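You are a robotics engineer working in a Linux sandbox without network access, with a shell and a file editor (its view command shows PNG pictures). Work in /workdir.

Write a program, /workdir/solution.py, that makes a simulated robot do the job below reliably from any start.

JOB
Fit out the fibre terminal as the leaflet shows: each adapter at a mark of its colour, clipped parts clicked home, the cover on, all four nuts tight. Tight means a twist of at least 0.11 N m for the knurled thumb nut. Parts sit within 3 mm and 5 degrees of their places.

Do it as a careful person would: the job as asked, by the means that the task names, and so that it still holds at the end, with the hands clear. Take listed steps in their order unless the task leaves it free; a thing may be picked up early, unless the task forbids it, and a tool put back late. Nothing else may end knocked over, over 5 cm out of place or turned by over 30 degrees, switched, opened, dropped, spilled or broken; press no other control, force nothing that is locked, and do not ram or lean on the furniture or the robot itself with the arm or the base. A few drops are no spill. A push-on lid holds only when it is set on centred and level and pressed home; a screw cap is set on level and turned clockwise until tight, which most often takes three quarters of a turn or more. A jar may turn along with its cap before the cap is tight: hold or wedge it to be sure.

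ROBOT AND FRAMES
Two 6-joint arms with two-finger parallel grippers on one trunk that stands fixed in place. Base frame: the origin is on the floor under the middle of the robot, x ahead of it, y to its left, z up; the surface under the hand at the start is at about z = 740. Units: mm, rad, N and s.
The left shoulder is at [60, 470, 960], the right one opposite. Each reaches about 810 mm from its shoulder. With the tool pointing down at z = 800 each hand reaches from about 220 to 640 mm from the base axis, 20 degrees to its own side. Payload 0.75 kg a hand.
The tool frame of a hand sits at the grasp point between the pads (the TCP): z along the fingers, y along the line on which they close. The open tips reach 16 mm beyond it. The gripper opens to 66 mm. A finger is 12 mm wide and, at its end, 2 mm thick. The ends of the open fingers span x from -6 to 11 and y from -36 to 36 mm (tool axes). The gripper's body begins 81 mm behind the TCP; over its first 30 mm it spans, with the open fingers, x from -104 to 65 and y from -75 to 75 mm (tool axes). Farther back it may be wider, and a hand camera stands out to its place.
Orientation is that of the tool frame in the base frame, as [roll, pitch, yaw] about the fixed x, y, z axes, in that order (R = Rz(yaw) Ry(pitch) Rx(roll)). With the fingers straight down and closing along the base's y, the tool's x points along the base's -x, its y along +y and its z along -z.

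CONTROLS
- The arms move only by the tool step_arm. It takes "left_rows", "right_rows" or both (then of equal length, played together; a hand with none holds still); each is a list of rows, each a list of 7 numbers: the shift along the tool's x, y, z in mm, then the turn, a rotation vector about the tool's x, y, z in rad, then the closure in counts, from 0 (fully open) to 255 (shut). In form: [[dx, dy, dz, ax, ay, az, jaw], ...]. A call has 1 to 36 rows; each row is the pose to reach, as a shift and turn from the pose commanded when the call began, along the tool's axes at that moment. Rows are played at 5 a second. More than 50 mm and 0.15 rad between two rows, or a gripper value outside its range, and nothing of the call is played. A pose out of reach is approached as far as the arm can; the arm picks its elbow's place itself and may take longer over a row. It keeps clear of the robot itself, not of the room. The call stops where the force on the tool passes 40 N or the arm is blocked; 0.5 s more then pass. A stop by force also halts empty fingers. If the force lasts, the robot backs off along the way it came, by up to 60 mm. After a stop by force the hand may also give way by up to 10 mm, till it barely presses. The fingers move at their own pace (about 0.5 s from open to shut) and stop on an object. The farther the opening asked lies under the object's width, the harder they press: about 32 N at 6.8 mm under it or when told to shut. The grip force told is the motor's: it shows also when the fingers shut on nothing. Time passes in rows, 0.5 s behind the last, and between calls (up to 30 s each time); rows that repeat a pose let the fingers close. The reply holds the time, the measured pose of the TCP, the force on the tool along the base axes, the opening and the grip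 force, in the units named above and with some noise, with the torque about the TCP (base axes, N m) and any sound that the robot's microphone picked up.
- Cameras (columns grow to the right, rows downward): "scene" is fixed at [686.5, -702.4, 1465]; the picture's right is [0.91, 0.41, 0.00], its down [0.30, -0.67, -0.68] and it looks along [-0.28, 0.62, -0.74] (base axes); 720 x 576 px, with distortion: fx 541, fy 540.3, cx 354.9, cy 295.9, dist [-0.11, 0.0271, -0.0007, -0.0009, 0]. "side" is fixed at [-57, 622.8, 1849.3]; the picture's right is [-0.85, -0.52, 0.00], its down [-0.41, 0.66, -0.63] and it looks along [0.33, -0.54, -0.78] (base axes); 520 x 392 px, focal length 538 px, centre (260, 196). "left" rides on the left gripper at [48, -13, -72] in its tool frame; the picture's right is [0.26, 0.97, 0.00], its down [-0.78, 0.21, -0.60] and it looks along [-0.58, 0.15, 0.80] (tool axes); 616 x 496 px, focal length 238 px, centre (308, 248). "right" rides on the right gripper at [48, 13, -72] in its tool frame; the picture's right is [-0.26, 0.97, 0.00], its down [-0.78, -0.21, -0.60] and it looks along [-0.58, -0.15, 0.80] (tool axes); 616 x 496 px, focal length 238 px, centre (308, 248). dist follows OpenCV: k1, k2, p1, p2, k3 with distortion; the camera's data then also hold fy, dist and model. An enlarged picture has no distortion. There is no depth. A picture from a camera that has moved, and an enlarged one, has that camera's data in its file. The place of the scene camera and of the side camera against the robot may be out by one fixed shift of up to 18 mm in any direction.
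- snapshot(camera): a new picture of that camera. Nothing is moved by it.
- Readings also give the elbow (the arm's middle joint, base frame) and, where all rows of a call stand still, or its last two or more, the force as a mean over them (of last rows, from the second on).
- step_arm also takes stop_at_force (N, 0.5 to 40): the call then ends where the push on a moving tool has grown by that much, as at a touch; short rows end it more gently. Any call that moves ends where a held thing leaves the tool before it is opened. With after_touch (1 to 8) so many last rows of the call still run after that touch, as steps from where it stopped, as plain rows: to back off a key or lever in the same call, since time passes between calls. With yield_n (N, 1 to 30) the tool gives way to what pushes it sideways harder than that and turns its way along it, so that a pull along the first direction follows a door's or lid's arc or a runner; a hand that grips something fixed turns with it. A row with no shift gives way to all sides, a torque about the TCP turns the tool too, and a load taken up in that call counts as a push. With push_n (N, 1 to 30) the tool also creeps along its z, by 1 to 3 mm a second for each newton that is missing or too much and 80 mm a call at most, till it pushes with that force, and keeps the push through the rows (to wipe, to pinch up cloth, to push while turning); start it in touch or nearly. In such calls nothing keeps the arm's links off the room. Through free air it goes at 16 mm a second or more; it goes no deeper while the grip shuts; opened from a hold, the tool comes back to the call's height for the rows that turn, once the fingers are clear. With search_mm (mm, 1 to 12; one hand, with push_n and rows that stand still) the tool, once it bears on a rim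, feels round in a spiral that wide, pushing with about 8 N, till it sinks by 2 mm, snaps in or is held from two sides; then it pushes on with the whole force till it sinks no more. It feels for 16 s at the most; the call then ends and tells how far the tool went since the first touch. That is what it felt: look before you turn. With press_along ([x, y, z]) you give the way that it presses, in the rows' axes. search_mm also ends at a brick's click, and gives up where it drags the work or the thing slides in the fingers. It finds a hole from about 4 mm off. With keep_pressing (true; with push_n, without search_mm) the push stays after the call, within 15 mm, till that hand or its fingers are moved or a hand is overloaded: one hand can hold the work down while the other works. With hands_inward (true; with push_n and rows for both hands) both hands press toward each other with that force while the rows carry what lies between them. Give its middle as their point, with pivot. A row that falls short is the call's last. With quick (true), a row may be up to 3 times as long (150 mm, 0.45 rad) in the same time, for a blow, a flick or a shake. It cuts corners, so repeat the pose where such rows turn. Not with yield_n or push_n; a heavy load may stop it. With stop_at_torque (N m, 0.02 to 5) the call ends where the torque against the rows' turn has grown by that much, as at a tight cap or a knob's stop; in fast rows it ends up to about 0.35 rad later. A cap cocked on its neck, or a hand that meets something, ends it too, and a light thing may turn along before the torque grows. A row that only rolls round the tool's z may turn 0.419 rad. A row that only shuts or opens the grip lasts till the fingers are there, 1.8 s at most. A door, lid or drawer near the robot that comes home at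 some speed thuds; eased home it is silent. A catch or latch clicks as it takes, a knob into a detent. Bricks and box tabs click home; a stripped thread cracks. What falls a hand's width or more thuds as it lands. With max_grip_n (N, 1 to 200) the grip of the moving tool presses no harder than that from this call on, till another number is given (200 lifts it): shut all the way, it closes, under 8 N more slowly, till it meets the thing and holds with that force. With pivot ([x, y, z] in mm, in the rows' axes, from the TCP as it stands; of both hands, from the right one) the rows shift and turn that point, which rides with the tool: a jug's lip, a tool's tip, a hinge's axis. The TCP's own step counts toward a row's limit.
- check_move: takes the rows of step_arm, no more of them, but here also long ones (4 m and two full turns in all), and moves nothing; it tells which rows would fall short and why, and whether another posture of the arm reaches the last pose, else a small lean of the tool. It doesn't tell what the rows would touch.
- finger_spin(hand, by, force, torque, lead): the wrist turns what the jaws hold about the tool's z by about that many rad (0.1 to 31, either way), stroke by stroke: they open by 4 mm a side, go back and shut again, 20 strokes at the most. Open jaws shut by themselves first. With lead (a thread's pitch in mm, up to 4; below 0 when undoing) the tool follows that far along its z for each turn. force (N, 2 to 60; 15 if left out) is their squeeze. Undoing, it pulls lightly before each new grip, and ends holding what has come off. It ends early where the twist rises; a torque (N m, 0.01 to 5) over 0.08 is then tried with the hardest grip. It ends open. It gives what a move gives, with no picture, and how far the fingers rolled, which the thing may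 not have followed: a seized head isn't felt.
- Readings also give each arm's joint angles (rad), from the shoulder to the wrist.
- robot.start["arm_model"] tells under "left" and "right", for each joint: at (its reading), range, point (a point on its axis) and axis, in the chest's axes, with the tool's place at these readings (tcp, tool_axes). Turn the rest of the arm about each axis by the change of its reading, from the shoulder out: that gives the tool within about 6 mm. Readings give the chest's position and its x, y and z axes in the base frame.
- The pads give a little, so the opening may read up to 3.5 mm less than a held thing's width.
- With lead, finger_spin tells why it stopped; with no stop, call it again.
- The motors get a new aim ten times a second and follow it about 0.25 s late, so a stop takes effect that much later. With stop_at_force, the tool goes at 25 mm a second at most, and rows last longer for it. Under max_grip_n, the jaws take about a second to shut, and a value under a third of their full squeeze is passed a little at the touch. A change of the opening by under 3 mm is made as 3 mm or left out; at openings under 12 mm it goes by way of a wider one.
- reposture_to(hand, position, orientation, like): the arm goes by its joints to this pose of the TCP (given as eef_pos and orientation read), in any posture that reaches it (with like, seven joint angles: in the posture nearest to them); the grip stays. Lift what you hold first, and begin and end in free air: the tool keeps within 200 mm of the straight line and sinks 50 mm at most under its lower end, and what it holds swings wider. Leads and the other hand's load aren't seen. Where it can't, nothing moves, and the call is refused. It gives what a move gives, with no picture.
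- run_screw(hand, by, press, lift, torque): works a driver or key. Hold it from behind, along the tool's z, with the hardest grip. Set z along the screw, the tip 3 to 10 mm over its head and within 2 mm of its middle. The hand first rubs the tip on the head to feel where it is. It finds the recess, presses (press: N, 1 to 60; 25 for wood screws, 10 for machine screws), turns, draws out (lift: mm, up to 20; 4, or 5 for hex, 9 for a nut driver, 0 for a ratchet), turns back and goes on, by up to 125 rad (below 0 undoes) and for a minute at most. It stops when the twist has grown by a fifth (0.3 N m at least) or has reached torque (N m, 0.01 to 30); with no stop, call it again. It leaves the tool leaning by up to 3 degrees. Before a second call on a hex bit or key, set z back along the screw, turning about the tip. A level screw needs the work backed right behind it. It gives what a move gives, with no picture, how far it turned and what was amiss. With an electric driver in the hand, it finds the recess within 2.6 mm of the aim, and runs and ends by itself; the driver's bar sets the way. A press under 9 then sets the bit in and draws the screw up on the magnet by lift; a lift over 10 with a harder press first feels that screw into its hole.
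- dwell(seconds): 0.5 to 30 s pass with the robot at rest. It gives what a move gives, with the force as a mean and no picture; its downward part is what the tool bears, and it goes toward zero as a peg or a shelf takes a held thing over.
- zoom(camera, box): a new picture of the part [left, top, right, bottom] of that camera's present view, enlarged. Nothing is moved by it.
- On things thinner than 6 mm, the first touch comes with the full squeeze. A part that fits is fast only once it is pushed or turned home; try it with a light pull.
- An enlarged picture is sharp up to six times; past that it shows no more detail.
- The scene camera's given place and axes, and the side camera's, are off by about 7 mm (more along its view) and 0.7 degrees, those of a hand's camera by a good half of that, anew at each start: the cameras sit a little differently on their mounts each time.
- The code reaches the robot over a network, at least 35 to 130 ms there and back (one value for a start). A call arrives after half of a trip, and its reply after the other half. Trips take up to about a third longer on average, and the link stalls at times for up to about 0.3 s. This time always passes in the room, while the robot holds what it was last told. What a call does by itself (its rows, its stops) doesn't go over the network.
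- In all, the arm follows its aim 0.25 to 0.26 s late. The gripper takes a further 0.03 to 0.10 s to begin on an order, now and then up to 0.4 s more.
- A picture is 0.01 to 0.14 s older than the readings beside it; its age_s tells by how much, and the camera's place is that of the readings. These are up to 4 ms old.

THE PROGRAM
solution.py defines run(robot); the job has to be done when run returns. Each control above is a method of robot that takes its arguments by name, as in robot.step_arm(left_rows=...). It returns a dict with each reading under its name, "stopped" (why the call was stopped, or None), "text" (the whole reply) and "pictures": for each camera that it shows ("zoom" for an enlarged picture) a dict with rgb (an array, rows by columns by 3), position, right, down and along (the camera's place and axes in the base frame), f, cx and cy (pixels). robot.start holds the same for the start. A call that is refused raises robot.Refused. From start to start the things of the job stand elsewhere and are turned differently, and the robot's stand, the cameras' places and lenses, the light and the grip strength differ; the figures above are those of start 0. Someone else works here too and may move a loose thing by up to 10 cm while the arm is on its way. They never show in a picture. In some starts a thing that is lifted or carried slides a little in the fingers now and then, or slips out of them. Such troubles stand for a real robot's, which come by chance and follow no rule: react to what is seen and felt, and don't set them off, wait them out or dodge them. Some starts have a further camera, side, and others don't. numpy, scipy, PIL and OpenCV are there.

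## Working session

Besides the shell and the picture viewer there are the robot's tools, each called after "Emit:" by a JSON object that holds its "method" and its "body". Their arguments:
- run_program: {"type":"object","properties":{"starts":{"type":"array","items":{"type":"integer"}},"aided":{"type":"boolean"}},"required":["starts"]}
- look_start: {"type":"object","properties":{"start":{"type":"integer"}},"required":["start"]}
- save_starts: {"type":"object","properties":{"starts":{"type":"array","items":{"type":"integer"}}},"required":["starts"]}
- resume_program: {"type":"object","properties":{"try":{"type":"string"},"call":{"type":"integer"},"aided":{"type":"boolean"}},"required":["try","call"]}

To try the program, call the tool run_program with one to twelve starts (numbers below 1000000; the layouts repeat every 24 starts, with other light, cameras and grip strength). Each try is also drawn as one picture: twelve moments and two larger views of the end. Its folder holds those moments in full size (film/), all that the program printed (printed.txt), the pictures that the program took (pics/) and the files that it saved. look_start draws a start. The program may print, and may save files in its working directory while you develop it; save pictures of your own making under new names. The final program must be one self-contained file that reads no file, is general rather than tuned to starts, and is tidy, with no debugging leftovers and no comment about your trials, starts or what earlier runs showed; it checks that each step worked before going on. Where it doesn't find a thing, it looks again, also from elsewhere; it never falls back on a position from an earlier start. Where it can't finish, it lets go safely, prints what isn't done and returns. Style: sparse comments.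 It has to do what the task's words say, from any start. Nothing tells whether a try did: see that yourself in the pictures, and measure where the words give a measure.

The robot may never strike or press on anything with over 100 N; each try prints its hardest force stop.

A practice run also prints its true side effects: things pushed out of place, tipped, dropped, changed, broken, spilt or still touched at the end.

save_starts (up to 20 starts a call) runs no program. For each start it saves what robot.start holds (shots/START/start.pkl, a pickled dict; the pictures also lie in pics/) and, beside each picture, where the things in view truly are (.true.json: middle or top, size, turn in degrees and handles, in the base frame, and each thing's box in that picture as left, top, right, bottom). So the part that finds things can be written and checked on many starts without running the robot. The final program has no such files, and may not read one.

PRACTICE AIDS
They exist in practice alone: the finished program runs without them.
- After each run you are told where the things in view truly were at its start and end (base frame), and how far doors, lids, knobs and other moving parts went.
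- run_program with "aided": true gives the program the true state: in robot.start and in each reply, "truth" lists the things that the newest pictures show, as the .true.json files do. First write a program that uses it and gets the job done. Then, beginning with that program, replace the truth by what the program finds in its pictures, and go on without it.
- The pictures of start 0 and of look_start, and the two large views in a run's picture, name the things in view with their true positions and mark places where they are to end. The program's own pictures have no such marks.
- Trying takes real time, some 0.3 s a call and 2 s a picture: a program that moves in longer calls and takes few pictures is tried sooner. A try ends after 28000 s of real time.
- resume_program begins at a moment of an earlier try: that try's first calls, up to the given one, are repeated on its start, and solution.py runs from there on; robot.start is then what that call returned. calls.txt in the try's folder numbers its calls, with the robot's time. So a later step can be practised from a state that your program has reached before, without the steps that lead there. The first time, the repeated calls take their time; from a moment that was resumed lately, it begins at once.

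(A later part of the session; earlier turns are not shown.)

```bash
cd /workdir; cat src/a_geom.py src/b_shape.py src/c_models.py src/d_fit.py src/e_chain.py
```

```text
"""Fits out the fibre terminal in the leaflet's order, guided by edge models of its parts in the hand cameras."""
from itertools import product

import cv2
import numpy as np
from scipy.spatial.transform import Rotation

PI = np.pi
X, Y, Z = np.eye(3)
norm = np.linalg.norm
inv = np.linalg.inv
rad = np.radians


def rot(v):
    return cv2.Rodrigues(np.asarray(v, float))[0]


def rotvec(R):
    return Rotation.from_matrix(R).as_rotvec()


def pose(p=(0, 0, 0), R=None):
    T = np.eye(4)
    T[:3, 3] = p
    if R is not None:
        T[:3, :3] = R
    return T


def flat(x, y, z=0.0, yaw=0.0):
    return pose((x, y, z), rot(Z * yaw))


def turned(axis, angle):
    return pose(R=rot(np.asarray(axis) * angle))


def apply(T, P):
    return np.asarray(P, float) @ T[:3, :3].T + T[:3, 3]


def nudge(T, d):
    """T shifted and turned by the six numbers d, along its own axes."""
    return T @ pose(d[:3], rot(d[3:]))


def gap(A, B):
    """The six numbers that nudge A into B."""
    D = inv(A) @ B
    return np.r_[D[:3, 3], rotvec(D[:3, :3])]


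def shifted(T, d):
    return pose(T[:3, 3] + d, T[:3, :3])


def wrap(a, period=2 * PI):
    return (a + period / 2) % period - period / 2


def heading(v):
    return np.arctan2(v[1], v[0])


def unit(v):
    v = np.asarray(v, float)
    return v / np.maximum(norm(v, axis=-1, keepdims=True), 1e-9)


def angle_between(a, b):
    return float(np.arccos(np.clip(unit(a) @ unit(b), -1, 1)))


# ---------------------------------------------------------------- shapes

WHITE, MAT, BLUE, GREEN, YELLOW, RED, ORANGE, BLACK, SLATE, STEEL, HOLE, GLASS, FINGER, MARK, UNKNOWN = range(15)
ALBEDO = np.array([(205, 200, 185), (125, 125, 125), (55, 90, 165), (55, 130, 65), (215, 180, 45), (165, 50, 45),
                   (215, 110, 50), (42, 42, 44), (68, 68, 70), (140, 140, 140), (35, 33, 30), (125, 135, 138),
                   (25, 25, 25), (60, 110, 115), (150, 150, 145)], np.float32)
HUES = (BLUE, GREEN, YELLOW, RED, ORANGE)
VIVID, VAGUE = np.isin(np.arange(15), HUES), np.isin(np.arange(15), (STEEL, GLASS))


class Shape:
    """Boxes (x0, x1, y0, y1, z0, z1, material) and upright cylinders (x, y, radius, z0, z1, material)."""

    def __init__(self, boxes=(), cyls=()):
        b = np.array(boxes, float).reshape(-1, 7)
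        self.lo, self.hi = np.minimum(b[:, 0:6:2], b[:, 1:6:2]), np.maximum(b[:, 0:6:2], b[:, 1:6:2])
        self.cyl = np.array(cyls, float).reshape(-1, 6)
        self.material = np.r_[b[:, 6], self.cyl[:, 5]].astype(int)
        c = self.cyl
        lo = np.vstack([self.lo, np.c_[c[:, :2] - c[:, 2:3], c[:, 3]]]).min(0)
        hi = np.vstack([self.hi, np.c_[c[:, :2] + c[:, 2:3], c[:, 4]]]).max(0)
        self.centre, self.size = (lo + hi) / 2, hi - lo
        self.corners = np.array([[x, y, z] for x in (lo[0], hi[0]) for y in (lo[1], hi[1]) for z in (lo[2], hi[2])])

    def cast(self, eye, rays):
        """Where rays from the eye first hit: ray parameter, surface normal and material."""
        n = len(rays)
        rows = np.arange(n)
        rays = np.where(np.abs(rays) < 1e-7, 1e-7, rays)
        best, normal, material = np.full(n, np.inf), np.zeros((n, 3)), np.full(n, UNKNOWN)
        if len(self.lo):
            near, far = [], []
            for k in range(3):
                a, b = (self.lo[:, k] - eye[k]) / rays[:, k:k + 1], (self.hi[:, k] - eye[k]) / rays[:, k:k + 1]
                near.append(np.minimum(a, b))
                far.append(np.maximum(a, b))
            t = np.maximum(np.maximum(near[0], near[1]), near[2])
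            t[(t > np.minimum(np.minimum(far[0], far[1]), far[2])) | (t < 0)] = np.inf
            i = t.argmin(1)
            best, material = t[rows, i], self.material[i]
            axis = np.argmax([m[rows, i] for m in near], 0)
            normal[rows, axis] = -np.sign(rays[rows, axis])
        if len(self.cyl):
            c = self.cyl
            o = eye[:2] - c[:, :2]
            a = (rays[:, :2] ** 2).sum(1)[:, None]
            b = rays[:, :2] @ o.T
            disc = b * b - a * ((o * o).sum(1) - c[:, 2] ** 2)
            root = np.sqrt(np.maximum(disc, 0))
            z0, z1 = (c[:, 3] - eye[2]) / rays[:, 2:], (c[:, 4] - eye[2]) / rays[:, 2:]
            side, cap = (-b - root) / a, np.minimum(z0, z1)
            t = np.maximum(side, cap)
            t[(disc < 0) | (t > np.minimum((-b + root) / a, np.maximum(z0, z1))) | (t < 0)] = np.inf
            i = t.argmin(1)
            hit = t[rows, i] < best
            i, r = i[hit], rows[hit]
            best[hit], material[hit] = t[r, i], self.material[len(self.lo) + i]
            radial = np.c_[(o[i] + rays[hit, :2] * best[hit, None]) / c[i, 2:3], np.zeros(len(i))]
            normal[hit] = np.where((cap[r, i] > side[r, i])[:, None], -np.sign(rays[hit, 2:]) * Z, radial)
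        return best, normal, np.where(np.isfinite(best), material, UNKNOWN)

    def outline(self, eye, spacing):
        """Points on the edges that face the eye, their tangents, and the solid that each lies on."""
        points, tangents, owner = [], [], []

        def along(length):
            count = int(round(length / spacing))
            return (np.arange(count) + 0.5) / max(count, 1)

        for i, (lo, hi) in enumerate(zip(self.lo, self.hi)):
            for k in range(3):
                s = along(hi[k] - lo[k]) if hi[k] - lo[k] > 0.9 else ()
                a, b = (k + 1) % 3, (k + 2) % 3
                for pa, seen_a in ((lo[a], eye[a] < lo[a]), (hi[a], eye[a] > hi[a])):
                    for pb, seen_b in ((lo[b], eye[b] < lo[b]), (hi[b], eye[b] > hi[b])):
                        decal = (hi[a] - lo[a] < 0.1 and not seen_a) or (hi[b] - lo[b] < 0.1 and not seen_b)
                        if len(s) and (seen_a or seen_b) and not decal:
                            p = np.empty((len(s), 3))
                            p[:, k], p[:, a], p[:, b] = lo[k] + s * (hi[k] - lo[k]), pa, pb
                            points.append(p)
                            tangents.append(np.tile(np.eye(3)[k], (len(s), 1)))
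                            owner += [i] * len(s)
        for i, (x, y, r, z0, z1, _) in enumerate(self.cyl, len(self.lo)):
            a = along(2 * PI * r) * 2 * PI
            for z in (z0, z1) if z1 - z0 > 0.1 else (z1 if eye[2] > z1 else z0,):
                points.append(np.c_[x + r * np.cos(a), y + r * np.sin(a), np.full(len(a), z)])
                tangents.append(np.c_[-np.sin(a), np.cos(a), np.zeros(len(a))])
                owner += [i] * len(a)
            away = np.hypot(eye[0] - x, eye[1] - y)
            s = along(z1 - z0)
            for side in (-1, 1) if away > 1.5 * r and z1 - z0 > 0.9 else ():
                a = np.arctan2(eye[1] - y, eye[0] - x) + side * np.arccos(r / away)
                points.append(np.c_[np.full(len(s), x + r * np.cos(a)), np.full(len(s), y + r * np.sin(a)),
                                    z0 + s * (z1 - z0)])
                tangents.append(np.tile(Z, (len(s), 1)))
                owner += [i] * len(s)
        return np.vstack(points), np.vstack(tangents), np.array(owner, int)


def cast_all(things, eye, rays):
    best, normal, material = np.full(len(rays), np.inf), np.zeros((len(rays), 3)), np.full(len(rays), UNKNOWN)
    dirs = unit(rays)
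    for shape, T in things:
        to = apply(T, shape.centre) - eye
        near = np.flatnonzero(to @ to - (dirs @ to) ** 2 < shape.size @ shape.size / 4 + 1)
        if len(near):
            t, n, m = shape.cast(apply(inv(T), eye), rays[near] @ T[:3, :3])
            hit = t < best[near]
            i = near[hit]
            best[i], normal[i], material[i] = t[hit], n[hit] @ T[:3, :3].T, m[hit]
    return best, normal, material


# ---------------------------------------------------------------- the terminal's parts, origins in the middle of their feet

SLOTS = [29 * (k - 2.5) for k in range(6)]
NOTCHES, POSTS, PINS = (-72, -42), (-70, -26), (1, 87)
CLAMP_STUDS, COVER_STUDS = (-83, -31), (-111, 111)
MARK_Y = -53.5


def both(rows, axis=0):
    """Boxes together with their mirror images."""
    return rows + [r[:2 * axis] + (-r[2 * axis], -r[2 * axis + 1]) + r[2 * axis + 2:] for r in rows]


def painted(rows, material):
    return [r + (material,) for r in rows]


def shell_shape():
    boxes = both([(97, 100, -68, 68, 0, 22), (100, 111, -7.5, 7.5, 0, 20)])
    boxes += [(-100, 100, -68, 68, 0, 4), (-100, 100, 65, 68, 0, 7.1), (-100, 100, -68, -59, 0, 11.3),
              (-100, -79.85, 65, 68, 0, 22), (-64.15, -49.85, 65, 68, 0, 22), (-34.15, 100, 65, 68, 0, 22),
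              (-91, -23, 31, 45, 0, 12), (14.8, 77.2, -38.2, -36.15, 0, 9.8), (14.8, 77.2, -21.85, -19.8, 0, 9.8),
              (14.8, 16.85, -38.2, -19.8, 0, 9.8), (75.15, 77.2, -38.2, -19.8, 0, 9.8)]
    for a, b in zip([None] + SLOTS, SLOTS + [None]):
        for half, y0, y1, top in ((6.85, -68, -65.85, 22), (6.85, -61.15, -59, 22), (10.75, -65.85, -61.15, 19)):
            boxes.append((-100 if a is None else a + half, 100 if b is None else b - half, y0, y1, 0, top))
    marks = [(x - 6, x + 6, MARK_Y - 4, MARK_Y + 4, 4, 4.05, MARK) for x in SLOTS]
    white = ([(x, 0, 7.5, 0, 35) for x in COVER_STUDS] + [(x, -10, 5, 0, 15.5) for x in POSTS]
             + [(x, -10, 3.35, 18.25, 18.3) for x in POSTS] + [(x, 20, 6, 0, 15.65) for x in PINS]
             + [(x, 20, 2.45, 15.65, 25.65) for x in PINS])
    steel = [(x, 0, 2.5, 35, 47.3) for x in COVER_STUDS] + [(x, 38, 2.5, 12, 25.9) for x in CLAMP_STUDS]
    return Shape(painted(boxes, WHITE) + marks, painted(white, WHITE) + painted(steel, STEEL))


def adapter_shape(colour):
    ports = both(both([(0.75, 5.45, 12.5, 13.65, 2.45, 7.6, WHITE)]), 1)
    return Shape([(-6.45, 6.45, -13.45, 13.45, 0, 10, colour), (-10.45, 10.45, -1.5, 1.5, 0, 10, colour)] + ports)


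def deck_shape():
    frame = both([(2.85, 35.15, 12.15, 14.15, 0, 8.4), (5.7, 32.3, 11.3, 12.2, 0, 3.9)], 1)
    frame += [(x, x + 2, -14.15, 14.15, 0, 8.4) for x in (2.85, 33.15)]
    boxes = [(-49.9, 49.9, -26.9, 26.9, 0, 3.6)] + both([(-49.9, 49.9, 24, 26.9, 0, 10.45)], 1) + both(frame)
    return Shape(painted(boxes, SLATE), [(x, 0, 2.85, 3.6, 3.65, STEEL) for x in (-43, 43)])


def cover_shape():
    handle = [(-32, 32, -8, 8, 18, 31.6), (-30.5, 30.5, -6.5, 6.5, 33.3, 33.35)]
    return Shape(painted(handle + both([(99.1, 120, -9, 9, 12.7, 18)]), WHITE),
                 [(x, 0, 3.1, 18, 18.05, HOLE) for x in COVER_STUDS])


HERE = np.eye(4)
SHELL, DECK, COVER = shell_shape(), deck_shape(), cover_shape()
SPOOL = Shape(cyls=[(0, 0, 19.4, 14.4, 16.8, YELLOW), (0, 0, 15.65, 0, 14.4, YELLOW), (0, 0, 5.2, 16.8, 16.85, HOLE)])
NUT = Shape(cyls=[(0, 0, 9.25, 3.8, 13.7, BLACK), (0, 0, 6.2, 0, 3.8, BLACK), (0, 0, 2.8, 13.7, 13.75, HOLE)])
CLAMP = Shape([(-33.8, 33.8, -6.85, 6.85, 0, 7.6, RED)], [(x, 0, 3.05, 7.6, 7.65, HOLE) for x in (-26, 26)])
GROMMET = Shape(painted(both([(-10.45, 10.45, 2.5, 5.45, 0, 15)], 1) + [(-7.3, 7.3, -2.5, 2.5, 1.2, 15)], BLACK))
HOLDER = Shape(painted([(-13, 13, -11, 11, 0, 10.6)]
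                       + [(-13, 13, y - 0.8, y + 0.8, 10.6, 14.7) for y in np.arange(-3, 4) * 3.4], ORANGE))
SPLITTER = Shape([(-27.3, 27.3, -5.35, 5.35, 0.3, 14.4, STEEL)] + both([(24, 28, -6, 6, 1, 13.6, SLATE)]))


# ---------------------------------------------------------------- edge fitting

class View:
    """A picture with its lens; points are given in the camera's frame."""

    def __init__(self, picture):
        self.rgb = np.ascontiguousarray(picture["rgb"][..., :3])
        self.f = float(picture["f"])
        self.c = np.array([picture["cx"], picture["cy"]], float) - 0.5
        self.size = np.array(self.rgb.shape[1::-1])
        self.log = cv2.GaussianBlur(np.log(self.rgb.astype(np.float32) + 12), (0, 0), 0.8)
        self.blind = np.zeros(self.rgb.shape[:2], bool)
        self.slopes = {}

    def slope(self, blur):
        """The gradients of the picture blurred by about so many pixels."""
        blur = 1.15 ** round(np.log(blur) / np.log(1.15))
        if blur not in self.slopes:
            soft = cv2.GaussianBlur(self.log, (0, 0), blur)
            self.slopes[blur] = [cv2.Sobel(soft, cv2.CV_32F, *k, scale=blur / 4) * ~self.blind[..., None]
                                 for k in ((1, 0), (0, 1))]
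        return self.slopes[blur]

    def project(self, P):
        return P[..., :2] / np.maximum(P[..., 2:], 1.0) * self.f + self.c

    def rays(self, uv):
        uv = np.asarray(uv, float)
        return np.concatenate([(uv - self.c) / self.f, np.ones(uv.shape[:-1] + (1,))], -1)

    def shows(self, uv, margin=2):
        inside = ((uv >= margin) & (uv < self.size - 1 - margin)).all(-1)
        i = np.clip(np.round(uv), 0, self.size - 1).astype(int)
        return inside & ~self.blind[i[..., 1], i[..., 0]]

    def sample(self, uv):
        return cv2.remap(self.log, uv.astype(np.float32), None, cv2.INTER_LINEAR, borderMode=cv2.BORDER_REPLICATE)


class Edges:
    """The edges of some things (shape, pose) that a view should show when their common frame stands at T.

    Other things hide them or lie behind them; floor is the table's pose in that frame."""

    def __init__(self, view, things, T, others=(), floor=None, up=Z, pixels=5.0):
        self.view = view
        eye, R = inv(T)[:3, 3], T[:3, :3]
        P, D, owner = [], [], []
        for k, (shape, at) in enumerate(things):
            depth = max(apply(T @ at, shape.centre)[2], 90)
            p, d, o = shape.outline(apply(inv(at), eye), max(pixels * depth / view.f, 0.35))
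            P.append(apply(at, p))
            D.append(d @ at[:3, :3].T)
            owner.append(o + 1000 * k)
        P, D, owner = np.vstack(P), np.vstack(D), np.concatenate(owner)
        C = apply(T, P)
        uv = view.project(C)
        along = (view.project(apply(T, P + 0.1 * D)) - uv) * C[:, 2:] / view.f / 0.1
        keep = (C[:, 2] > 20) & view.shows(uv) & (norm(along, axis=1) > 0.3)
        every = list(things) + list(others)
        keep[keep] = (1 - cast_all(every, eye, P[keep] - eye)[0]) * C[keep, 2] < 0.4
        P, D, C, uv, owner, along = P[keep], D[keep], C[keep], uv[keep], owner[keep], unit(along[keep])
        normal = np.c_[-along[:, 1], along[:, 0]]
        step = np.maximum(0.3 * view.f / C[:, 2:], 0.9)
        sides = []
        for sign in (-1, 1):
            rays = view.rays(uv + sign * step * normal) @ R
            t, n, m = cast_all(every, eye, rays)
            if floor is not None:
                on = ~np.isfinite(t)
                t[on] = (floor[:3, 3] - eye) @ floor[:3, 2] / (rays[on] @ floor[:3, 2])
                n[on], m[on] = floor[:3, 2], MAT
            sides.append((np.minimum(t, 1e4), n, m, np.log(ALBEDO[m] * (0.72 + 0.28 * (n @ up))[:, None] + 12)))
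        (t0, n0, m0, c0), (t1, n1, m1, c1) = sides
        folded, stepped = (n0 * n1).sum(1) < 0.6, np.abs(t0 - t1) > 2.5 + 3 * step[:, 0] * C[:, 2] / view.f
        keep = ((m0 != m1) | folded | stepped) & (m0 != FINGER) & (m1 != FINGER)
        change = c1 - c0
        change -= 0.85 * change.mean(1, keepdims=True) * ((m0 != m1) & (VIVID[m0] | VIVID[m1]))[:, None]
        self.sure = ((m0 != m1) & ~VAGUE[m0] & ~VAGUE[m1] & (norm(change, axis=1) > 0.45))[keep]
        self.P, self.D, self.owner, self.change = P[keep], D[keep], owner[keep], change[keep]
        self.weight = np.where(self.sure, 1.0, 0.5)

    def geometry(self, T):
        """Pixels, normals in the picture, and how the pixels move along these with a nudge of T."""
        v, R = self.view, T[:3, :3]
        C = apply(T, self.P)
        uv = v.project(C)
        along = unit(v.project(C + 0.1 * self.D @ R.T) - uv)
        n = np.c_[-along[:, 1], along[:, 0]]
        g = (np.c_[n, -(n * C[:, :2]).sum(1) / C[:, 2]] * v.f / C[:, 2:]) @ R
        return uv, n, np.c_[g, np.cross(self.P, g)], v.f / C[:, 2]

    def strength(self, step):
        """How well steps of colour (points, offsets, 3) agree with the expected ones, 0 to 1."""
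        want = np.where(norm(self.change, axis=1, keepdims=True) > 0.05, unit(self.change), 0)
        signed, size = (step * want[:, None]).sum(-1), norm(step, axis=-1)
        g = np.where(self.sure[:, None], np.maximum(signed, 0), 0.7 * size + 0.3 * signed)
        return g / (g + np.where(self.sure, 0.10, 0.06)[:, None])

    def search(self, T, reach):
        """Candidates for each edge point, as offsets along its normal within reach (mm), with their strengths."""
        uv, n, J, scale = self.geometry(T)
        half = int(np.clip(np.ceil(reach * np.median(scale)), 3, 40))
        offsets = np.arange(-half - 2, half + 3)
        line = uv[:, None] + offsets[None, :, None] * n[:, None]
        across = np.c_[n[:, 1], -n[:, 0]][:, None] * 1.3
        colour = (self.view.sample(line) + self.view.sample(line + across) + self.view.sample(line - across)) / 3
        s = self.strength(colour[:, 2:] - colour[:, :-2])
        mid, before, after = s[:, 1:-1], s[:, :-2], s[:, 2:]
        peak = np.where((mid >= before) & (mid > after) & (mid > 0.2) & self.view.shows(line[:, 2:-2], 1), mid, 0)
        fine = offsets[2:-2] + np.clip(0.5 * (before - after) / np.minimum(before - 2 * mid + after, -1e-6), -0.5, 0.5)
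        top = np.argsort(-peak, 1)[:, :4]
        return np.take_along_axis(fine, top, 1), np.take_along_axis(peak, top, 1), J, scale


class Fit:
    def __init__(self, T, support=0.0, count=0, info=None):
        self.T, self.support, self.count = T, support, count
        self.info = np.zeros((6, 6)) if info is None else info


def spread(shift, turn):
    """The information matrix of a pose that is known to so many mm and degrees."""
    return np.diag(1 / np.r_[np.broadcast_to(shift, 3), rad(np.broadcast_to(turn, 3))] ** 2)


def refine(edges, T, prior, info, reaches=(2.0, 0.8)):
    """Pulls the edges onto the pictures' own, against a prior pose with that information."""
    edges = [e for e in edges if len(e.P) > 3]
    if not edges:
        return Fit(T)
    weight = np.concatenate([e.weight for e in edges])
    share = 1 / (1 + len(weight) / 60)
    for reach in reaches:
        offset, power, J, scale = (np.concatenate(part) for part in zip(*(e.search(T, reach) for e in edges)))
        noise = np.hypot(0.35, 0.1 * scale)
        d, off_prior, rows = np.zeros(6), gap(prior, T), np.arange(len(J))
        for width in np.geomspace(0.6 * reach, 0.2 * reach, 7):
            miss = offset - (J @ d)[:, None]
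            belief = power ** 2 * np.exp(-0.5 * (miss / np.maximum(width * scale, 1.5 * noise)[:, None]) ** 2)
            best = belief.argmax(1)
            w = weight * belief[rows, best] / (belief[rows, best] + 0.15) / noise ** 2 * share
            H = J.T @ (J * w[:, None])
            d = d + np.linalg.solve(H + info, J.T @ (w * miss[rows, best]) - info @ (off_prior + d))
        T = nudge(T, d)
    met = (power * np.exp(-0.5 * ((offset - (J @ d)[:, None]) / (2 * noise[:, None])) ** 2)).max(1)
    fit = Fit(T, float(np.minimum(met / 0.5, 1) @ weight / weight.sum()), len(weight), H)
    fit.met, fit.miss, fit.edges = met, miss[rows, best], edges
    return fit


def scan(edges, poses, blur):
    """How well the edges agree with their picture, blurred by so many pixels, at each of many poses."""
    view = edges.view
    pick = np.linspace(0, len(edges.P) - 1, min(len(edges.P), 260)).astype(int)
    P, D = edges.P[pick], edges.D[pick]
    sure, weight, change = edges.sure[pick], edges.weight[pick], edges.change[pick]
    want = np.where(norm(change, axis=1, keepdims=True) > 0.05, unit(change), 0).astype(np.float32)
    gx, gy = view.slope(blur)
    scores = []
    for k in range(0, len(poses), 1500):
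        Ts = np.asarray(poses[k:k + 1500], np.float32)
        Rt = Ts[:, :3, :3].transpose(0, 2, 1)
        C = P.astype(np.float32) @ Rt + Ts[:, None, :3, 3]
        uv = view.project(C).astype(np.float32)
        t = D.astype(np.float32) @ Rt
        t = t[..., :2] - C[..., :2] / C[..., 2:] * t[..., 2:]
        t /= norm(t, axis=-1, keepdims=True) + 1e-6
        step = (cv2.remap(gy, uv, None, cv2.INTER_LINEAR) * t[..., :1]
                - cv2.remap(gx, uv, None, cv2.INTER_LINEAR) * t[..., 1:])
        signed = np.einsum("pnk,nk->pn", step, want)
        g = np.where(sure, np.maximum(signed, 0), 0.7 * np.sqrt(np.einsum("pnk,pnk->pn", step, step)) + 0.3 * signed)
        scores.append((g / (g + np.where(sure, 0.15, 0.08))) @ weight / weight.sum())
    return np.concatenate(scores)


def hunt(edges_at, T, middle, stages, count=1200):
    """Random search round T in stages of spreads (mm, degrees, share of the distance) and blur (mm)."""
    rng = np.random.default_rng(0)
    for shift, turn, depth, blur in stages:
        edges = edges_at(T)
        if len(edges.P) < 8:
            break
        sight = middle - inv(T)[:3, 3]
        for share in (1.0, 0.5):
            R = Rotation.from_rotvec(rng.normal(size=(count, 3)) * rad(turn) * share).as_matrix()
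            moves = np.tile(HERE, (count + 1, 1, 1))
            moves[1:, :3, :3] = R
            moves[1:, :3, 3] = middle - R @ middle + share * (rng.normal(size=(count, 3)) * shift
                                                             + rng.normal(size=(count, 1)) * depth * sight)
            T = (T @ moves)[scan(edges, T @ moves, max(blur * edges.view.f / norm(sight), 0.8)).argmax()]
    return T


# ---------------------------------------------------------------- kinematics

JOINTS = [0, 1, 3, 4, 5, 6]
TOOL_AT_ZERO = np.array([[0., 0, 1], [0, 1, 0], [-1, 0, 0]])
DOWN = np.diag([-1., 1, -1])


def about(axis, angle):
    """Rotation matrices about x, y or z (0, 1, 2) for an array of angles."""
    angle = np.asarray(angle, float)
    i, j = (axis + 1) % 3, (axis + 2) % 3
    R = np.zeros(angle.shape + (3, 3))
    R[..., axis, axis] = 1
    R[..., i, i] = R[..., j, j] = np.cos(angle)
    R[..., j, i] = np.sin(angle)
    R[..., i, j] = -R[..., j, i]
    return R


class Chain:
    """Waist, shoulder, elbow and a spherical wrist, measured from the robot's arm model."""

    def __init__(self, model, height):
        P, at = np.array(model["point"])[JOINTS], np.array(model["at"])[JOINTS]
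        axes, tcp = np.array(model["axis"])[JOINTS], np.array(model["tcp"])
        self.sign = np.sign([axes[0, 2], 1, 1, axes[3] @ (P[4] - P[2]), 1, axes[5] @ (tcp - P[4])])
        at = at * self.sign
        self.shoulder = P[1] + Z * height
        upper = P[2] - P[1]
        self.upper, self.fore, self.hand = norm(upper), norm(P[4] - P[2]), norm(tcp - P[4])
        self.crook = np.arctan2(upper @ rot(Z * at[0])[:, 0], upper[2]) - at[1]

    def frames(self, q):
        """The tool's pose, and a point on each joint's axis with that axis."""
        waist = about(2, q[0])
        fore = waist @ about(1, q[1] + q[2] - PI / 2)
        rolled = fore @ about(0, q[3])
        hand = rolled @ about(1, q[4]) @ about(0, q[5])
        elbow = self.shoulder + waist @ about(1, q[1] + self.crook)[:, 2] * self.upper
        wrist = elbow + fore[:, 0] * self.fore
        points = np.array([self.shoulder, self.shoulder, elbow, wrist, wrist, wrist])
        axes = np.array([Z, waist[:, 1], waist[:, 1], fore[:, 0], rolled[:, 1], hand[:, 0]])
        return pose(wrist + hand[:, 0] * self.hand, hand @ TOOL_AT_ZERO), points, axes

    def fk(self, q):
        return self.frames(q)[0]

    def jacobian(self, q, at=None):
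        T, points, axes = self.frames(q)
        return np.vstack([np.cross(axes, (T[:3, 3] if at is None else at) - points).T, axes.T])

    def ik(self, T):
        """Joint angles for one pose or a stack of them, elbow up; beyond reach the elbow is straight."""
        R = T[..., :3, :3]
        d = T[..., :3, 3] - R[..., 2] * self.hand - self.shoulder
        waist, out, up = np.arctan2(d[..., 1], d[..., 0]), np.hypot(d[..., 0], d[..., 1]), d[..., 2]
        a, b = self.upper, self.fore
        bend = np.arccos(np.clip((out ** 2 + up ** 2 - a * a - b * b) / (2 * a * b), -1, 1))
        lean = np.arctan2(out, up) - np.arctan2(b * np.sin(bend), a + b * np.cos(bend))
        M = np.swapaxes(about(2, waist) @ about(1, lean + bend - PI / 2), -1, -2) @ R @ TOOL_AT_ZERO.T
        return np.stack([waist, lean - self.crook, bend + self.crook, np.arctan2(M[..., 1, 0], -M[..., 2, 0]),
                         np.arccos(np.clip(M[..., 0, 0], -1, 1)), np.arctan2(M[..., 0, 1], M[..., 0, 2])], -1)
```

```bash
cd /workdir; cat src/f_arm.py src/g_eye.py src/h_bench.py
```

```text
# ---------------------------------------------------------------- arms

STIFFNESS = np.array([43, 265, 227, 10, 37, 10.4]) * 1e3  # N mm / rad
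TIP, OPEN, PAD_X = 16.3, 66.0, 3.3
TABLE = 740.0


def finger(opening, side, levels, margin=0.0):
    """Corners of a finger's tapering cross-section at some heights along the tool's z."""
    rows = []
    for z in levels:
        back = TIP - z
        xs = (-1.6 - 0.362 * back - margin, 8.3 + 0.2 * back + margin)
        ys = (0.1 + 0.102 * back - margin, 1.4 + 0.435 * back + margin)
        rows += [(x, side * (opening / 2 + y), z + margin) for x in xs for y in ys]
    return np.array(rows)


def hand_hull():
    """Points on the shut fingers, and on the rest of the hand: rail, camera and the bulge opposite it."""
    fingers = []
    for z in (TIP, 14, 11, 7, 2, -4, -11, -19, -28, -38, -50):
        for side in (-1, 1):
            a, b, c, d = finger(0, side, (z,))
            fingers += [p + (q - p) * s for p, q in ((a, c), (b, d)) for s in np.linspace(0, 1, 4)]
    body = [(x, y, -81) for x in (-28, -14, 0, 14, 28) for y in range(-75, 76, 15)]
    lens = ((38, -60), (49, -60), (60, -60), (64, -72), (68, -85), (68, -100))
    bulge = ((-42, -81), (-57, -81), (-72, -81), (-88, -81), (-104, -81), (-104, -100), (-104, -125))
    body += [(x, y, z) for x, z in lens for y in range(-26, 27, 13)]
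    body += [(x, y, z) for x, z in bulge for y in range(-32, 33, 16)]
    body += [(x, y, z) for x in (-35, 0, 35) for y in (-35, 0, 35) for z in (-115, -150, -200)]
    return np.array(fingers), np.array(body, float)


FINGERS, BODY = hand_hull()


class Trouble(Exception):
    """A step did not work out; the caller looks again and tries anew."""


class Arm:
    """One soft arm. Poses are true ones: its motors' angles plus the offsets found by calibration."""

    def __init__(self, robot, name):
        self.robot, self.name = robot, name
        self.chain = Chain(robot.start["arm_model"][name], robot.start["chest position"][2])
        self.offset, self.trim = np.zeros(6), np.zeros(6)
        self.jaw, self.load, self.sightings, self.snaps = 0, 0.0, [], 0
        self.take(robot.start)
        picture = robot.start["pictures"][name]
        self.focal, self.frame = picture["f"], np.array(picture["rgb"].shape[1::-1])
        self.told_mount = inv(self.chain.fk(self.motors)) @ camera_pose(picture)
        self.mount = self.told_mount
        self.aim, self.aim_known = self.motors + self.droop(), False

    def take(self, reply):
        get = lambda key: np.array(reply[self.name + "_" + key])
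        tick = rad(0.1)
        q = np.round(get("joint angles")[JOINTS] * self.chain.sign / tick) * tick
        T, weight = self.chain.fk(q), np.repeat([1 / 0.08, 1 / 0.0009], 3)
        R = Rotation.from_euler("xyz", get("orientation")).as_matrix()
        miss = np.r_[get("eef_pos") - T[:3, 3], rotvec(R @ T[:3, :3].T)] * weight
        J = self.chain.jacobian(q) * weight[:, None]
        self.motors = q + np.linalg.solve(J.T @ J + np.eye(6) / 0.0005 ** 2, J.T @ miss)
        self.force, self.torque = get("contact_force"), get("torque")
        self.opening, self.text = float(get("opening")), reply["text"]
        self.stop = str(reply.get("stopped") or "")
        self.snaps += "snap" in self.text

    @property
    def q(self):
        return self.motors + self.offset

    @property
    def tool(self):
        return self.chain.fk(self.q)

    def droop(self, q=None):
        """How far the commands have to lead the joints to bear the arm's weight."""
        T, points, axes = self.chain.frames(self.q if q is None else q)
        weights = ((2, (points[1] + points[2]) / 2, 17.0), (3, (points[2] + points[3]) / 2, 3.0),
                   (6, apply(T, (-5, 0, -130)), 5.2), (6, T[:3, 3], self.load))
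        torque = np.zeros(6)
        for joints, at, newtons in weights:
            torque[:joints] += (axes * np.cross(at - points, Z * newtons)).sum(1)[:joints]
        return torque / STIFFNESS

    def friction(self, q=None):
        return np.array([5.3, 3 + 520 * abs(self.droop(q)[1]), 6, 2.5, 2.5, 5]) * 1e-3

    def command(self, q, way=0.0):
        """What to tell the motors so that the joints, moving that way, stop at q."""
        return q - self.offset + self.droop(q) + self.trim + self.friction(q) * way

    def play(self, aims, jaw=None, **options):
        """Sends the motors through these joint angles; returns whether all rows were played."""
        if jaw is not None:
            self.jaw = int(np.clip(round(255 * (1 - jaw / OPEN)), 0, 255))
        if not self.aim_known:
            self.anchor()
        steps = [self.aim]
        for aim in aims:
            last, count = steps[-1], 0
            while True:
                count += 1
                between = [last + (aim - last) * k / count for k in range(count + 1)]
                poses = [self.chain.fk(q) for q in between]
                gaps = np.array([gap(a, b) for a, b in zip(poses, poses[1:])])
                rolling = not (aim - last)[:5].any()
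                if norm(gaps[:, :3], axis=1).max() < 48 and norm(gaps[:, 3:], axis=1).max() < (0.4 if rolling else 0.145):
                    break
            steps += between[1:]
        steps = steps[1:]
        while steps:
            origin, count = self.chain.fk(self.aim), 0
            while count < min(len(steps), 36) and np.abs(steps[count] - self.aim)[[0, 3, 4, 5]].sum() < 2.9:
                count += 1
            rows = [gap(origin, self.chain.fk(q)).tolist() + [self.jaw] for q in steps[:count]]
            reply = self.robot.step_arm(**{self.name + "_rows": rows}, **options)
            self.take(reply)
            if reply["stopped"] or "short" in self.text or "would meet" in self.text:
                self.aim, self.aim_known = self.command(self.q), False
                return False
            self.aim, steps = steps[count - 1], steps[count:]
        return True

    def anchor(self):
        """Makes the commanded pose a known one again, in free air."""
        aim = self.command(self.q)
        T = self.chain.fk(aim)
        self.take(self.robot.reposture_to(
            hand=self.name, position=T[:3, 3].tolist(),
            orientation=Rotation.from_matrix(T[:3, :3]).as_euler("xyz").tolist(),
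            like=np.insert(aim * self.chain.sign, 2, 0).tolist()))
        self.aim, self.aim_known = aim, True

    def glide(self, path, jaw=None, rest=True, **options):
        """Follows joint angles, with each joint's friction taken up ahead of the motion and let go at its end."""
        path = [self.q] + list(path)
        ways = [np.clip((b - a) / 0.002, -1, 1) for a, b in zip(path, path[1:])]
        aims = [self.command(path[0], 0.7 * ways[0])] + [self.command(q, way) for q, way in zip(path[1:], ways)]
        return self.play(aims + ([aims[-1], self.command(path[-1])] if rest else []), jaw, **options)

    def stay(self, rows=1, jaw=None):
        return self.play([self.aim] * rows, jaw)

    def lead(self, force, q=None):
        """The lead of the commands with which the fingertips push with that force."""
        q = self.q if q is None else q
        return self.chain.jacobian(q, apply(self.chain.fk(q), Z * TIP))[:3].T @ force / STIFFNESS

    def line(self, T, step=30.0):
        start = self.tool
        d = gap(start, T)
        count = int(max(norm(d[:3]) / step, norm(d[3:]) / 0.13)) + 1
        return [self.chain.ik(nudge(start, d * k / count)) for k in range(1, count + 1)]

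    def slide(self, T, step=30.0, jaw=None, **options):
        return self.glide(self.line(T, step), jaw, **options)

    def settle_over(self, T, points, tolerance, tries):
        """Comes down on T until these points of the tool land over their places; returns the aim that does it."""
        aim = T
        for attempt in range(tries):
            if not self.glide([self.chain.ik(shifted(aim, Z * h)) for h in (7, 7, 3.5, 0)]):
                raise Trouble("the arm was stopped on its way down")
            miss = apply(self.tool, points) - apply(T, points)
            SAY("   dry", gap(T, self.tool) * [1, 1, 1, 57, 57, 57])
            if norm(miss[:, :2], axis=1).max() < tolerance:
                break
            aim = nudge(aim, (0.9 if attempt == 0 else 0.6) * gap(self.tool, T) * [1, 1, 1, 0, 0, 1])
        return aim


def camera_pose(picture):
    u, _, v = np.linalg.svd(np.c_[picture["right"], picture["down"], picture["along"]])
    return pose(picture["position"], u @ v)


def within_reach(q):
    """Whether joint angles (one set or a stack) keep clear of the limits and of the arm's singular postures."""
    return ((np.abs(q[..., 0]) < 2.0) & (q[..., 1] > -1.3) & (q[..., 1] < 1.19) & (q[..., 2] > 0.62) & (q[..., 2] < 2.75)
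            & (np.abs(q[..., 3]) < 1.5) & (q[..., 4] > 0.35) & (q[..., 4] < 2.08) & (np.abs(q[..., 5]) < 2.92))


# ---------------------------------------------------------------- hand cameras

class Sight(View):
    """A hand camera's picture, with the fingers masked."""

    def __init__(self, arm, picture):
        super().__init__(picture)
        self.motors = arm.chain.ik(camera_pose(picture) @ inv(arm.told_mount))
        self.opening = arm.opening
        self.place(arm)

    def place(self, arm):
        self.tool = arm.chain.fk(self.motors + arm.offset)
        self.camera = self.tool @ arm.mount
        self.eye = self.camera[:3, 3]
        blind = np.zeros(self.rgb.shape[:2], np.uint8)
        for side in (-1, 1):
            for levels in ((TIP, -45), (-45, -55, -65, -75, -85)):
                C = apply(inv(arm.mount), finger(self.opening, side, levels, 0.5))
                cv2.fillConvexPoly(blind, cv2.convexHull(self.project(C[C[:, 2] > 5]).astype(np.int32)), 1)
        self.blind, self.slopes = cv2.dilate(blind, np.ones((3, 3))) > 0, {}

    def pixels(self, P):
        return self.project(apply(inv(self.camera), P))

    def ground(self, uv, z):
        rays = self.rays(uv) @ self.camera[:3, :3].T
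        return self.eye + rays * (z - self.eye[2]) / np.minimum(rays[..., 2:], -1e-3)


def snapshot(arm):
    return Sight(arm, arm.robot.snapshot(camera=arm.name)["pictures"][arm.name])


def close_up(arm, point, radius):
    """An enlarged picture of a ball round a point, or None where that is out of view."""
    C, size = apply(inv(arm.tool @ arm.mount), point), arm.frame
    middle = C[:2] / max(C[2], 1) * arm.focal + size / 2
    if (middle < 0).any() or (middle > size).any():
        return None
    half = np.clip(radius * arm.focal * norm(C) / C[2] ** 2 / size[1], 1 / 12, 0.5) * size
    middle = np.clip(middle, half, size - half)
    box = np.r_[np.ceil(middle - half), np.floor(middle + half)].astype(int).tolist()
    return Sight(arm, arm.robot.zoom(camera=arm.name, box=box)["pictures"]["zoom"])


def viewpoint(arm, point, distance, R, ahead=0.1):
    """The tool pose with orientation R whose camera sees the point clear of the fingers."""
    return pose(point - R @ (arm.mount[:3, 3] + distance * unit([-ahead, -0.003 * arm.mount[1, 3], 1])), R)


def leaning(yaw, tilt=0.0, towards=0.0):
    """Tool orientation: turned by yaw from the start's, the fingers then swung out of the vertical towards a heading."""
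    return rot(np.array([np.sin(towards), -np.cos(towards), 0]) * tilt) @ rot(Z * yaw) @ DOWN


def shell_candidates(view, table):
    """Poses suggested by pale patches of the shell's size."""
    light = cv2.GaussianBlur(view.rgb.astype(np.float32), (0, 0), 1.2)[..., :2].mean(2)
    grid = np.stack(np.meshgrid(*map(np.arange, view.size)), -1)
    P = view.ground(grid, table + 14)
    bench = (np.abs(P[..., 0] - 430) < 260) & (np.abs(P[..., 1]) < 480) & ~view.blind
    found = []
    for ratio in (1.3, 1.18, 1.45) if bench.sum() > 2000 else ():
        pale = (light > ratio * np.median(light[bench])) & bench
        pale = cv2.morphologyEx(pale.astype(np.uint8), cv2.MORPH_CLOSE, np.ones((5, 5)))
        count, labels = cv2.connectedComponents(cv2.morphologyEx(pale, cv2.MORPH_OPEN, np.ones((9, 9))))
        for k in range(1, count):
            middle, (a, b), turn = cv2.minAreaRect(P[labels == k, :2].astype(np.float32))
            if 160 < max(a, b) < 275 and 100 < min(a, b) < 185:
                W = flat(*middle, table, rad(turn) + (b > a) * PI / 2)
                if all(norm(W[:3, 3] - V[:3, 3]) > 8 for V in found):
                    found += [W, W @ turned(Z, PI)]
    return found


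def fit_shell(view, W, things=((SHELL, HERE),), widths=(2.5, 6, 12)):
    """The best fit of the shell round a guess, searching ever wider until one is convincing."""
    edges = lambda T: Edges(view, things, T, floor=HERE)
    start = inv(view.camera) @ W
    best = Fit(start)
    for width in widths:
        T = hunt(edges, start, SHELL.centre, ((width, 2, 0.025, 2.2),), int(500 * width))
        T = hunt(edges, T, SHELL.centre, ((2, 1.5, 0.02, 1.8), (1.2, 1, 0.01, 1.2)))
        best = max(best, refine([edges(T)], T, T, spread(20, 5), (3, 1.5, 0.8)), key=lambda fit: fit.support)
        if best.support > 0.77:
            break
    return best


class FingerEdges(Edges):
    """The outlines of the fingers' ends, for a tool at T in the camera's frame."""

    def __init__(self, view, T):
        self.view, P, D = view, [], []
        for side in (-1, 1):
            corners = finger(view.opening, side, (TIP, -15))
            ring = cv2.convexHull(view.project(apply(T, corners)).astype(np.float32), returnPoints=False)[:, 0]
            for i, j in zip(ring, np.roll(ring, -1)):
                if min(i, j) < 4 and i ^ j in (1, 2, 4):
                    s = np.linspace(0.1, 0.9, int(norm(corners[j] - corners[i]) / 1.2) + 1)
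                    P.append(corners[i] + s[:, None] * (corners[j] - corners[i]))
                    D.append(np.tile(unit(corners[j] - corners[i]), (len(s), 1)))
        self.P, self.D = np.vstack(P), np.vstack(D)
        self.change, self.weight = -np.ones_like(self.P), np.ones(len(self.P))
        self.sure = self.weight > 0


def fit_fingers(arm, sight):
    """Where the tool lies in its camera's frame."""
    view = View(dict(rgb=sight.rgb, f=sight.f, cx=sight.c[0] + 0.5, cy=sight.c[1] + 0.5))
    view.opening, told = sight.opening, inv(arm.told_mount)
    stages = ((4, 0, 0.05, 2.5), (1.5, 0, 0.02, 1.0), (0.5, 0, 0.01, 0.4))
    T = hunt(lambda T: FingerEdges(view, T), told, Z * TIP, stages)
    return refine([FingerEdges(view, T)], T, told, spread(8, 0.4), (1.5, 0.8, 0.5))


def adjoint(T):
    """Maps a nudge of a frame to the same motion as a nudge of the frame at T in it."""
    R, p = T[:3, :3], T[:3, 3]
    return np.block([[R.T, R.T @ np.cross(p, np.eye(3))], [np.zeros((3, 3)), R.T]])


def calibrate(arms, W):
    """Joint offsets and camera mounts that best explain the arms' sightings of the shell; returns its pose."""
    play = np.diag(np.r_[0.15, 0.15, 0.15, rad([0.12, 0.12, 0.08])] ** 2)
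    root = lambda covariance: np.linalg.cholesky(inv(covariance)).T
    rows = []
    for k, arm in enumerate(arms):
        for motors, fit in arm.sightings:
            A = np.eye(6) if motors is None else adjoint(arm.mount @ fit.T)
            rows.append((k, motors, fit.T, root(inv(fit.info + spread(20, 5)) + A @ play @ A.T)))
    sigma = np.r_[100, 100, 2, 1, np.tile(np.r_[rad([1, 0.5, 0.5, 3, 1, 3]), 4, 4, 6, rad([0.4, 0.4, 0.4])], len(arms))]
    W = flat(W[0, 3], W[1, 3], TABLE, heading(W[:, 0]))

    def misses(x):
        shell, own = W @ flat(*x[:4]), x[4:].reshape(-1, 2, 6)
        to_camera = [inv(nudge(arm.told_mount, d[1])) for arm, d in zip(arms, own)]
        return np.array([L @ gap(T, to_camera[k] if motors is None else
                                 to_camera[k] @ inv(arms[k].chain.fk(motors + own[k, 0])) @ shell)
                         for k, motors, T, L in rows])

    x = np.r_[np.zeros(4), np.ravel([(arm.offset, gap(arm.told_mount, arm.mount)) for arm in arms])]
    for scale in (40, 20, 8, 4, 4):
        miss = misses(x)
        trust = 1 / np.sqrt(1 + (norm(miss, axis=1, keepdims=True) / scale) ** 2)
        J = np.array([((misses(x + d) - miss) * trust).ravel() for d in np.diag(sigma) * 1e-4]).T / 1e-4
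        x = x - sigma * np.linalg.solve(J.T @ J + np.eye(len(x)), J.T @ (miss * trust).ravel() + x / sigma)
    for arm, (offset, mount) in zip(arms, x[4:].reshape(-1, 2, 6)):
        arm.offset, arm.mount = offset, nudge(arm.told_mount, mount)
    return W @ flat(*x[:4]), norm(misses(x), axis=1)


# ---------------------------------------------------------------- the bench

ON_SIDE = [rot(X * PI / 2), rot(-X * PI / 2)]


class Kind:
    """A sort of part: its look, the point where it is pinched, and the axis across which it is held for fitting."""

    def __init__(self, name, shape, count, pinch, across, clicks=True, alike=False, bulk=None, weight=0.0, spans=None, ends=0):
        self.name, self.shape, self.count, self.clicks, self.weight = name, shape, count, clicks, weight
        self.pinch, self.across, self.round = np.array(pinch, float), across, across is None
        self.alike = alike  # looks much the same upside down
        self.guided = np.array([(-ends, 0, 0), (ends, 0, 0)], float)
        self.bulk = bulk or shape
        self.spans = np.array(spans or shape.size, float)
        self.radius = norm(self.bulk.size) / 2
        lo, hi = self.bulk.centre - self.bulk.size / 2, self.bulk.centre + self.bulk.size / 2
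        grid = np.stack(np.meshgrid(*(np.linspace(a, b, int((b - a) / 14) + 2) for a, b in zip(lo, hi))), -1).reshape(-1, 3)
        if not len(self.bulk.lo):
            grid[:, :2] *= np.minimum(hi[0] / np.maximum(norm(grid[:, :2], axis=1, keepdims=True), 1e-6), 1)
        self.hull = grid

    def resting(self, R, x, y):
        """The pose on the table with that orientation and the middle over x, y."""
        middle = R @ self.bulk.centre
        return pose((x - middle[0], y - middle[1], TABLE - (self.hull @ R[2]).min()), R)


COVER_BULK = Shape([(-100, 100, -68, 68, 0, 18, GLASS), (-32, 32, -8, 8, 0, 33.4, WHITE), (-120, 120, -9, 9, 0, 18, WHITE)])
shell_kind = Kind("shell", SHELL, 1, (PINS[0], 20, 10), None, weight=1.5, spans=(12, 12, 99))
spool = Kind("spool", SPOOL, 2, (0, 0, 14.5), None)
splitter = Kind("splitter", SPLITTER, 1, (0, 0, 10.5), 1, alike=True, ends=28)
blue_adapter, green_adapter = (Kind(name + " adapter", adapter_shape(colour), 3, (0, 0, 5.3), 1, alike=True)
                               for name, colour in (("blue", BLUE), ("green", GREEN)))
grommet = Kind("grommet", GROMMET, 2, (0, 0, 8), 1, alike=True)
clamp = Kind("clamp", CLAMP, 1, (0, 0, 5), 1, clicks=False, alike=True, ends=26)
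nut = Kind("nut", NUT, 4, (0, 0, 11), None, clicks=False)
deck = Kind("deck", DECK, 1, (0, 0, 5.5), 1, clicks=False, ends=43)
holder = Kind("holder", HOLDER, 2, (0, 0, 12), 1)
cover = Kind("cover", COVER, 1, (0, 0, 25), 1, clicks=False, bulk=COVER_BULK, weight=1.0, spans=(99, 16, 99), ends=111)
LOOSE = (spool, splitter, blue_adapter, green_adapter, grommet, clamp, nut, deck, holder, cover)


class Part:
    def __init__(self, kind, T):
        self.kind, self.T = kind, T

    @property
    def middle(self):
        return apply(self.T, self.kind.bulk.centre)


class Site:
    """A part's place in the shell; entry is how far above it the part first meets what guides it."""

    def __init__(self, kind, at, entry):
        self.kind, self.at, self.entry = kind, pose(at), entry
        self.filled, self.done, self.turn = False, False, 0.0


def leaflet_steps(colours):
    deck_top = 15.65 + 3.6
    return ([Site(spool, (x, -10, 4), 14.3) for x in POSTS] + [Site(splitter, (46, -29, 4), 5.8)]
            + [Site(kind, (x, -63.5, 11.3), 10.7) for kind, x in zip(colours, SLOTS)]
            + [Site(grommet, (x, 66.5, 7.1), 14.9) for x in NOTCHES] + [Site(clamp, (-57, 38, 12), 14)]
            + [Site(nut, (x, 38, 20), 6.0) for x in CLAMP_STUDS] + [Site(deck, (44, 20, 15.65), 10)]
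            + [Site(holder, (44 + x, 20, deck_top), 4.8) for x in (-19, 19)] + [Site(cover, (0, 0, 22), 12.6)]
            + [Site(nut, (x, 0, 40), 7.3) for x in COVER_STUDS])


MAP_CORNER, MAP_SIZE = np.array([0.0, -800.0]), (1600, 900)
PLATFORM_X, PLATFORM_TOP = 172, 836


def cells(P):
    """Columns and rows of points in the 1 mm maps."""
    i = np.clip(np.round(P[..., :2] - MAP_CORNER), 0, np.array(MAP_SIZE[::-1]) - 1).astype(np.int32)
    return i[..., ::-1]


def look_up(chart, P):
    i = cells(P)
    return chart[i[..., 1], i[..., 0]]


def disc(radius):
    return cv2.getStructuringElement(cv2.MORPH_ELLIPSE, (2 * radius + 1,) * 2)


def solids(shape):
    """The corner points of each of a shape's solids."""
    boxes = [np.array([[x, y, z] for x in (a[0], b[0]) for y in (a[1], b[1]) for z in (a[2], b[2])])
             for a, b in zip(shape.lo, shape.hi)]
    ring = np.arange(12) * PI / 6
    return boxes + [np.array([[x + r * np.cos(a), y + r * np.sin(a), z] for a in ring for z in (z0, z1)])
                    for x, y, r, z0, z1, _ in shape.cyl]


class Relief:
    """Heights of all that the hands must keep clear of, and the room left for setting things down."""

    def __init__(self, ground, usable, parts):
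        heights = ground.copy()
        blocks = [apply(part.T, P) for part in parts for P in solids(part.kind.bulk)]
        for P in sorted(blocks, key=lambda P: P[:, 2].max()):
            cv2.fillConvexPoly(heights, cv2.convexHull(cells(P).copy()), float(P[:, 2].max()))
        heights = np.maximum(heights, ground)
        self.fine = cv2.dilate(heights, disc(1))
        self.coarse = cv2.dilate(heights, disc(8)) + 3
        self.room = cv2.distanceTransform((heights < TABLE + 1).astype(np.uint8), cv2.DIST_L2, 3) * usable

    def clearance(self, tools, opening, held=None):
        """The least height of the hand, and of points that it holds, over the relief, for a stack of tool poses."""
        R, p = np.swapaxes(tools[:, :3, :3], 1, 2), tools[:, None, :3, 3]
        apart = np.sign(FINGERS[:, 1:2]) * tools[:, None, :3, 1] * np.reshape(opening, (-1, 1, 1)) / 2
        body = BODY if held is None else np.vstack([BODY, held])
        return np.minimum(*((P[..., 2] - look_up(chart, P)).min(1)
                            for P, chart in ((FINGERS @ R + p + apart, self.fine), (body @ R + p, self.coarse))))
```

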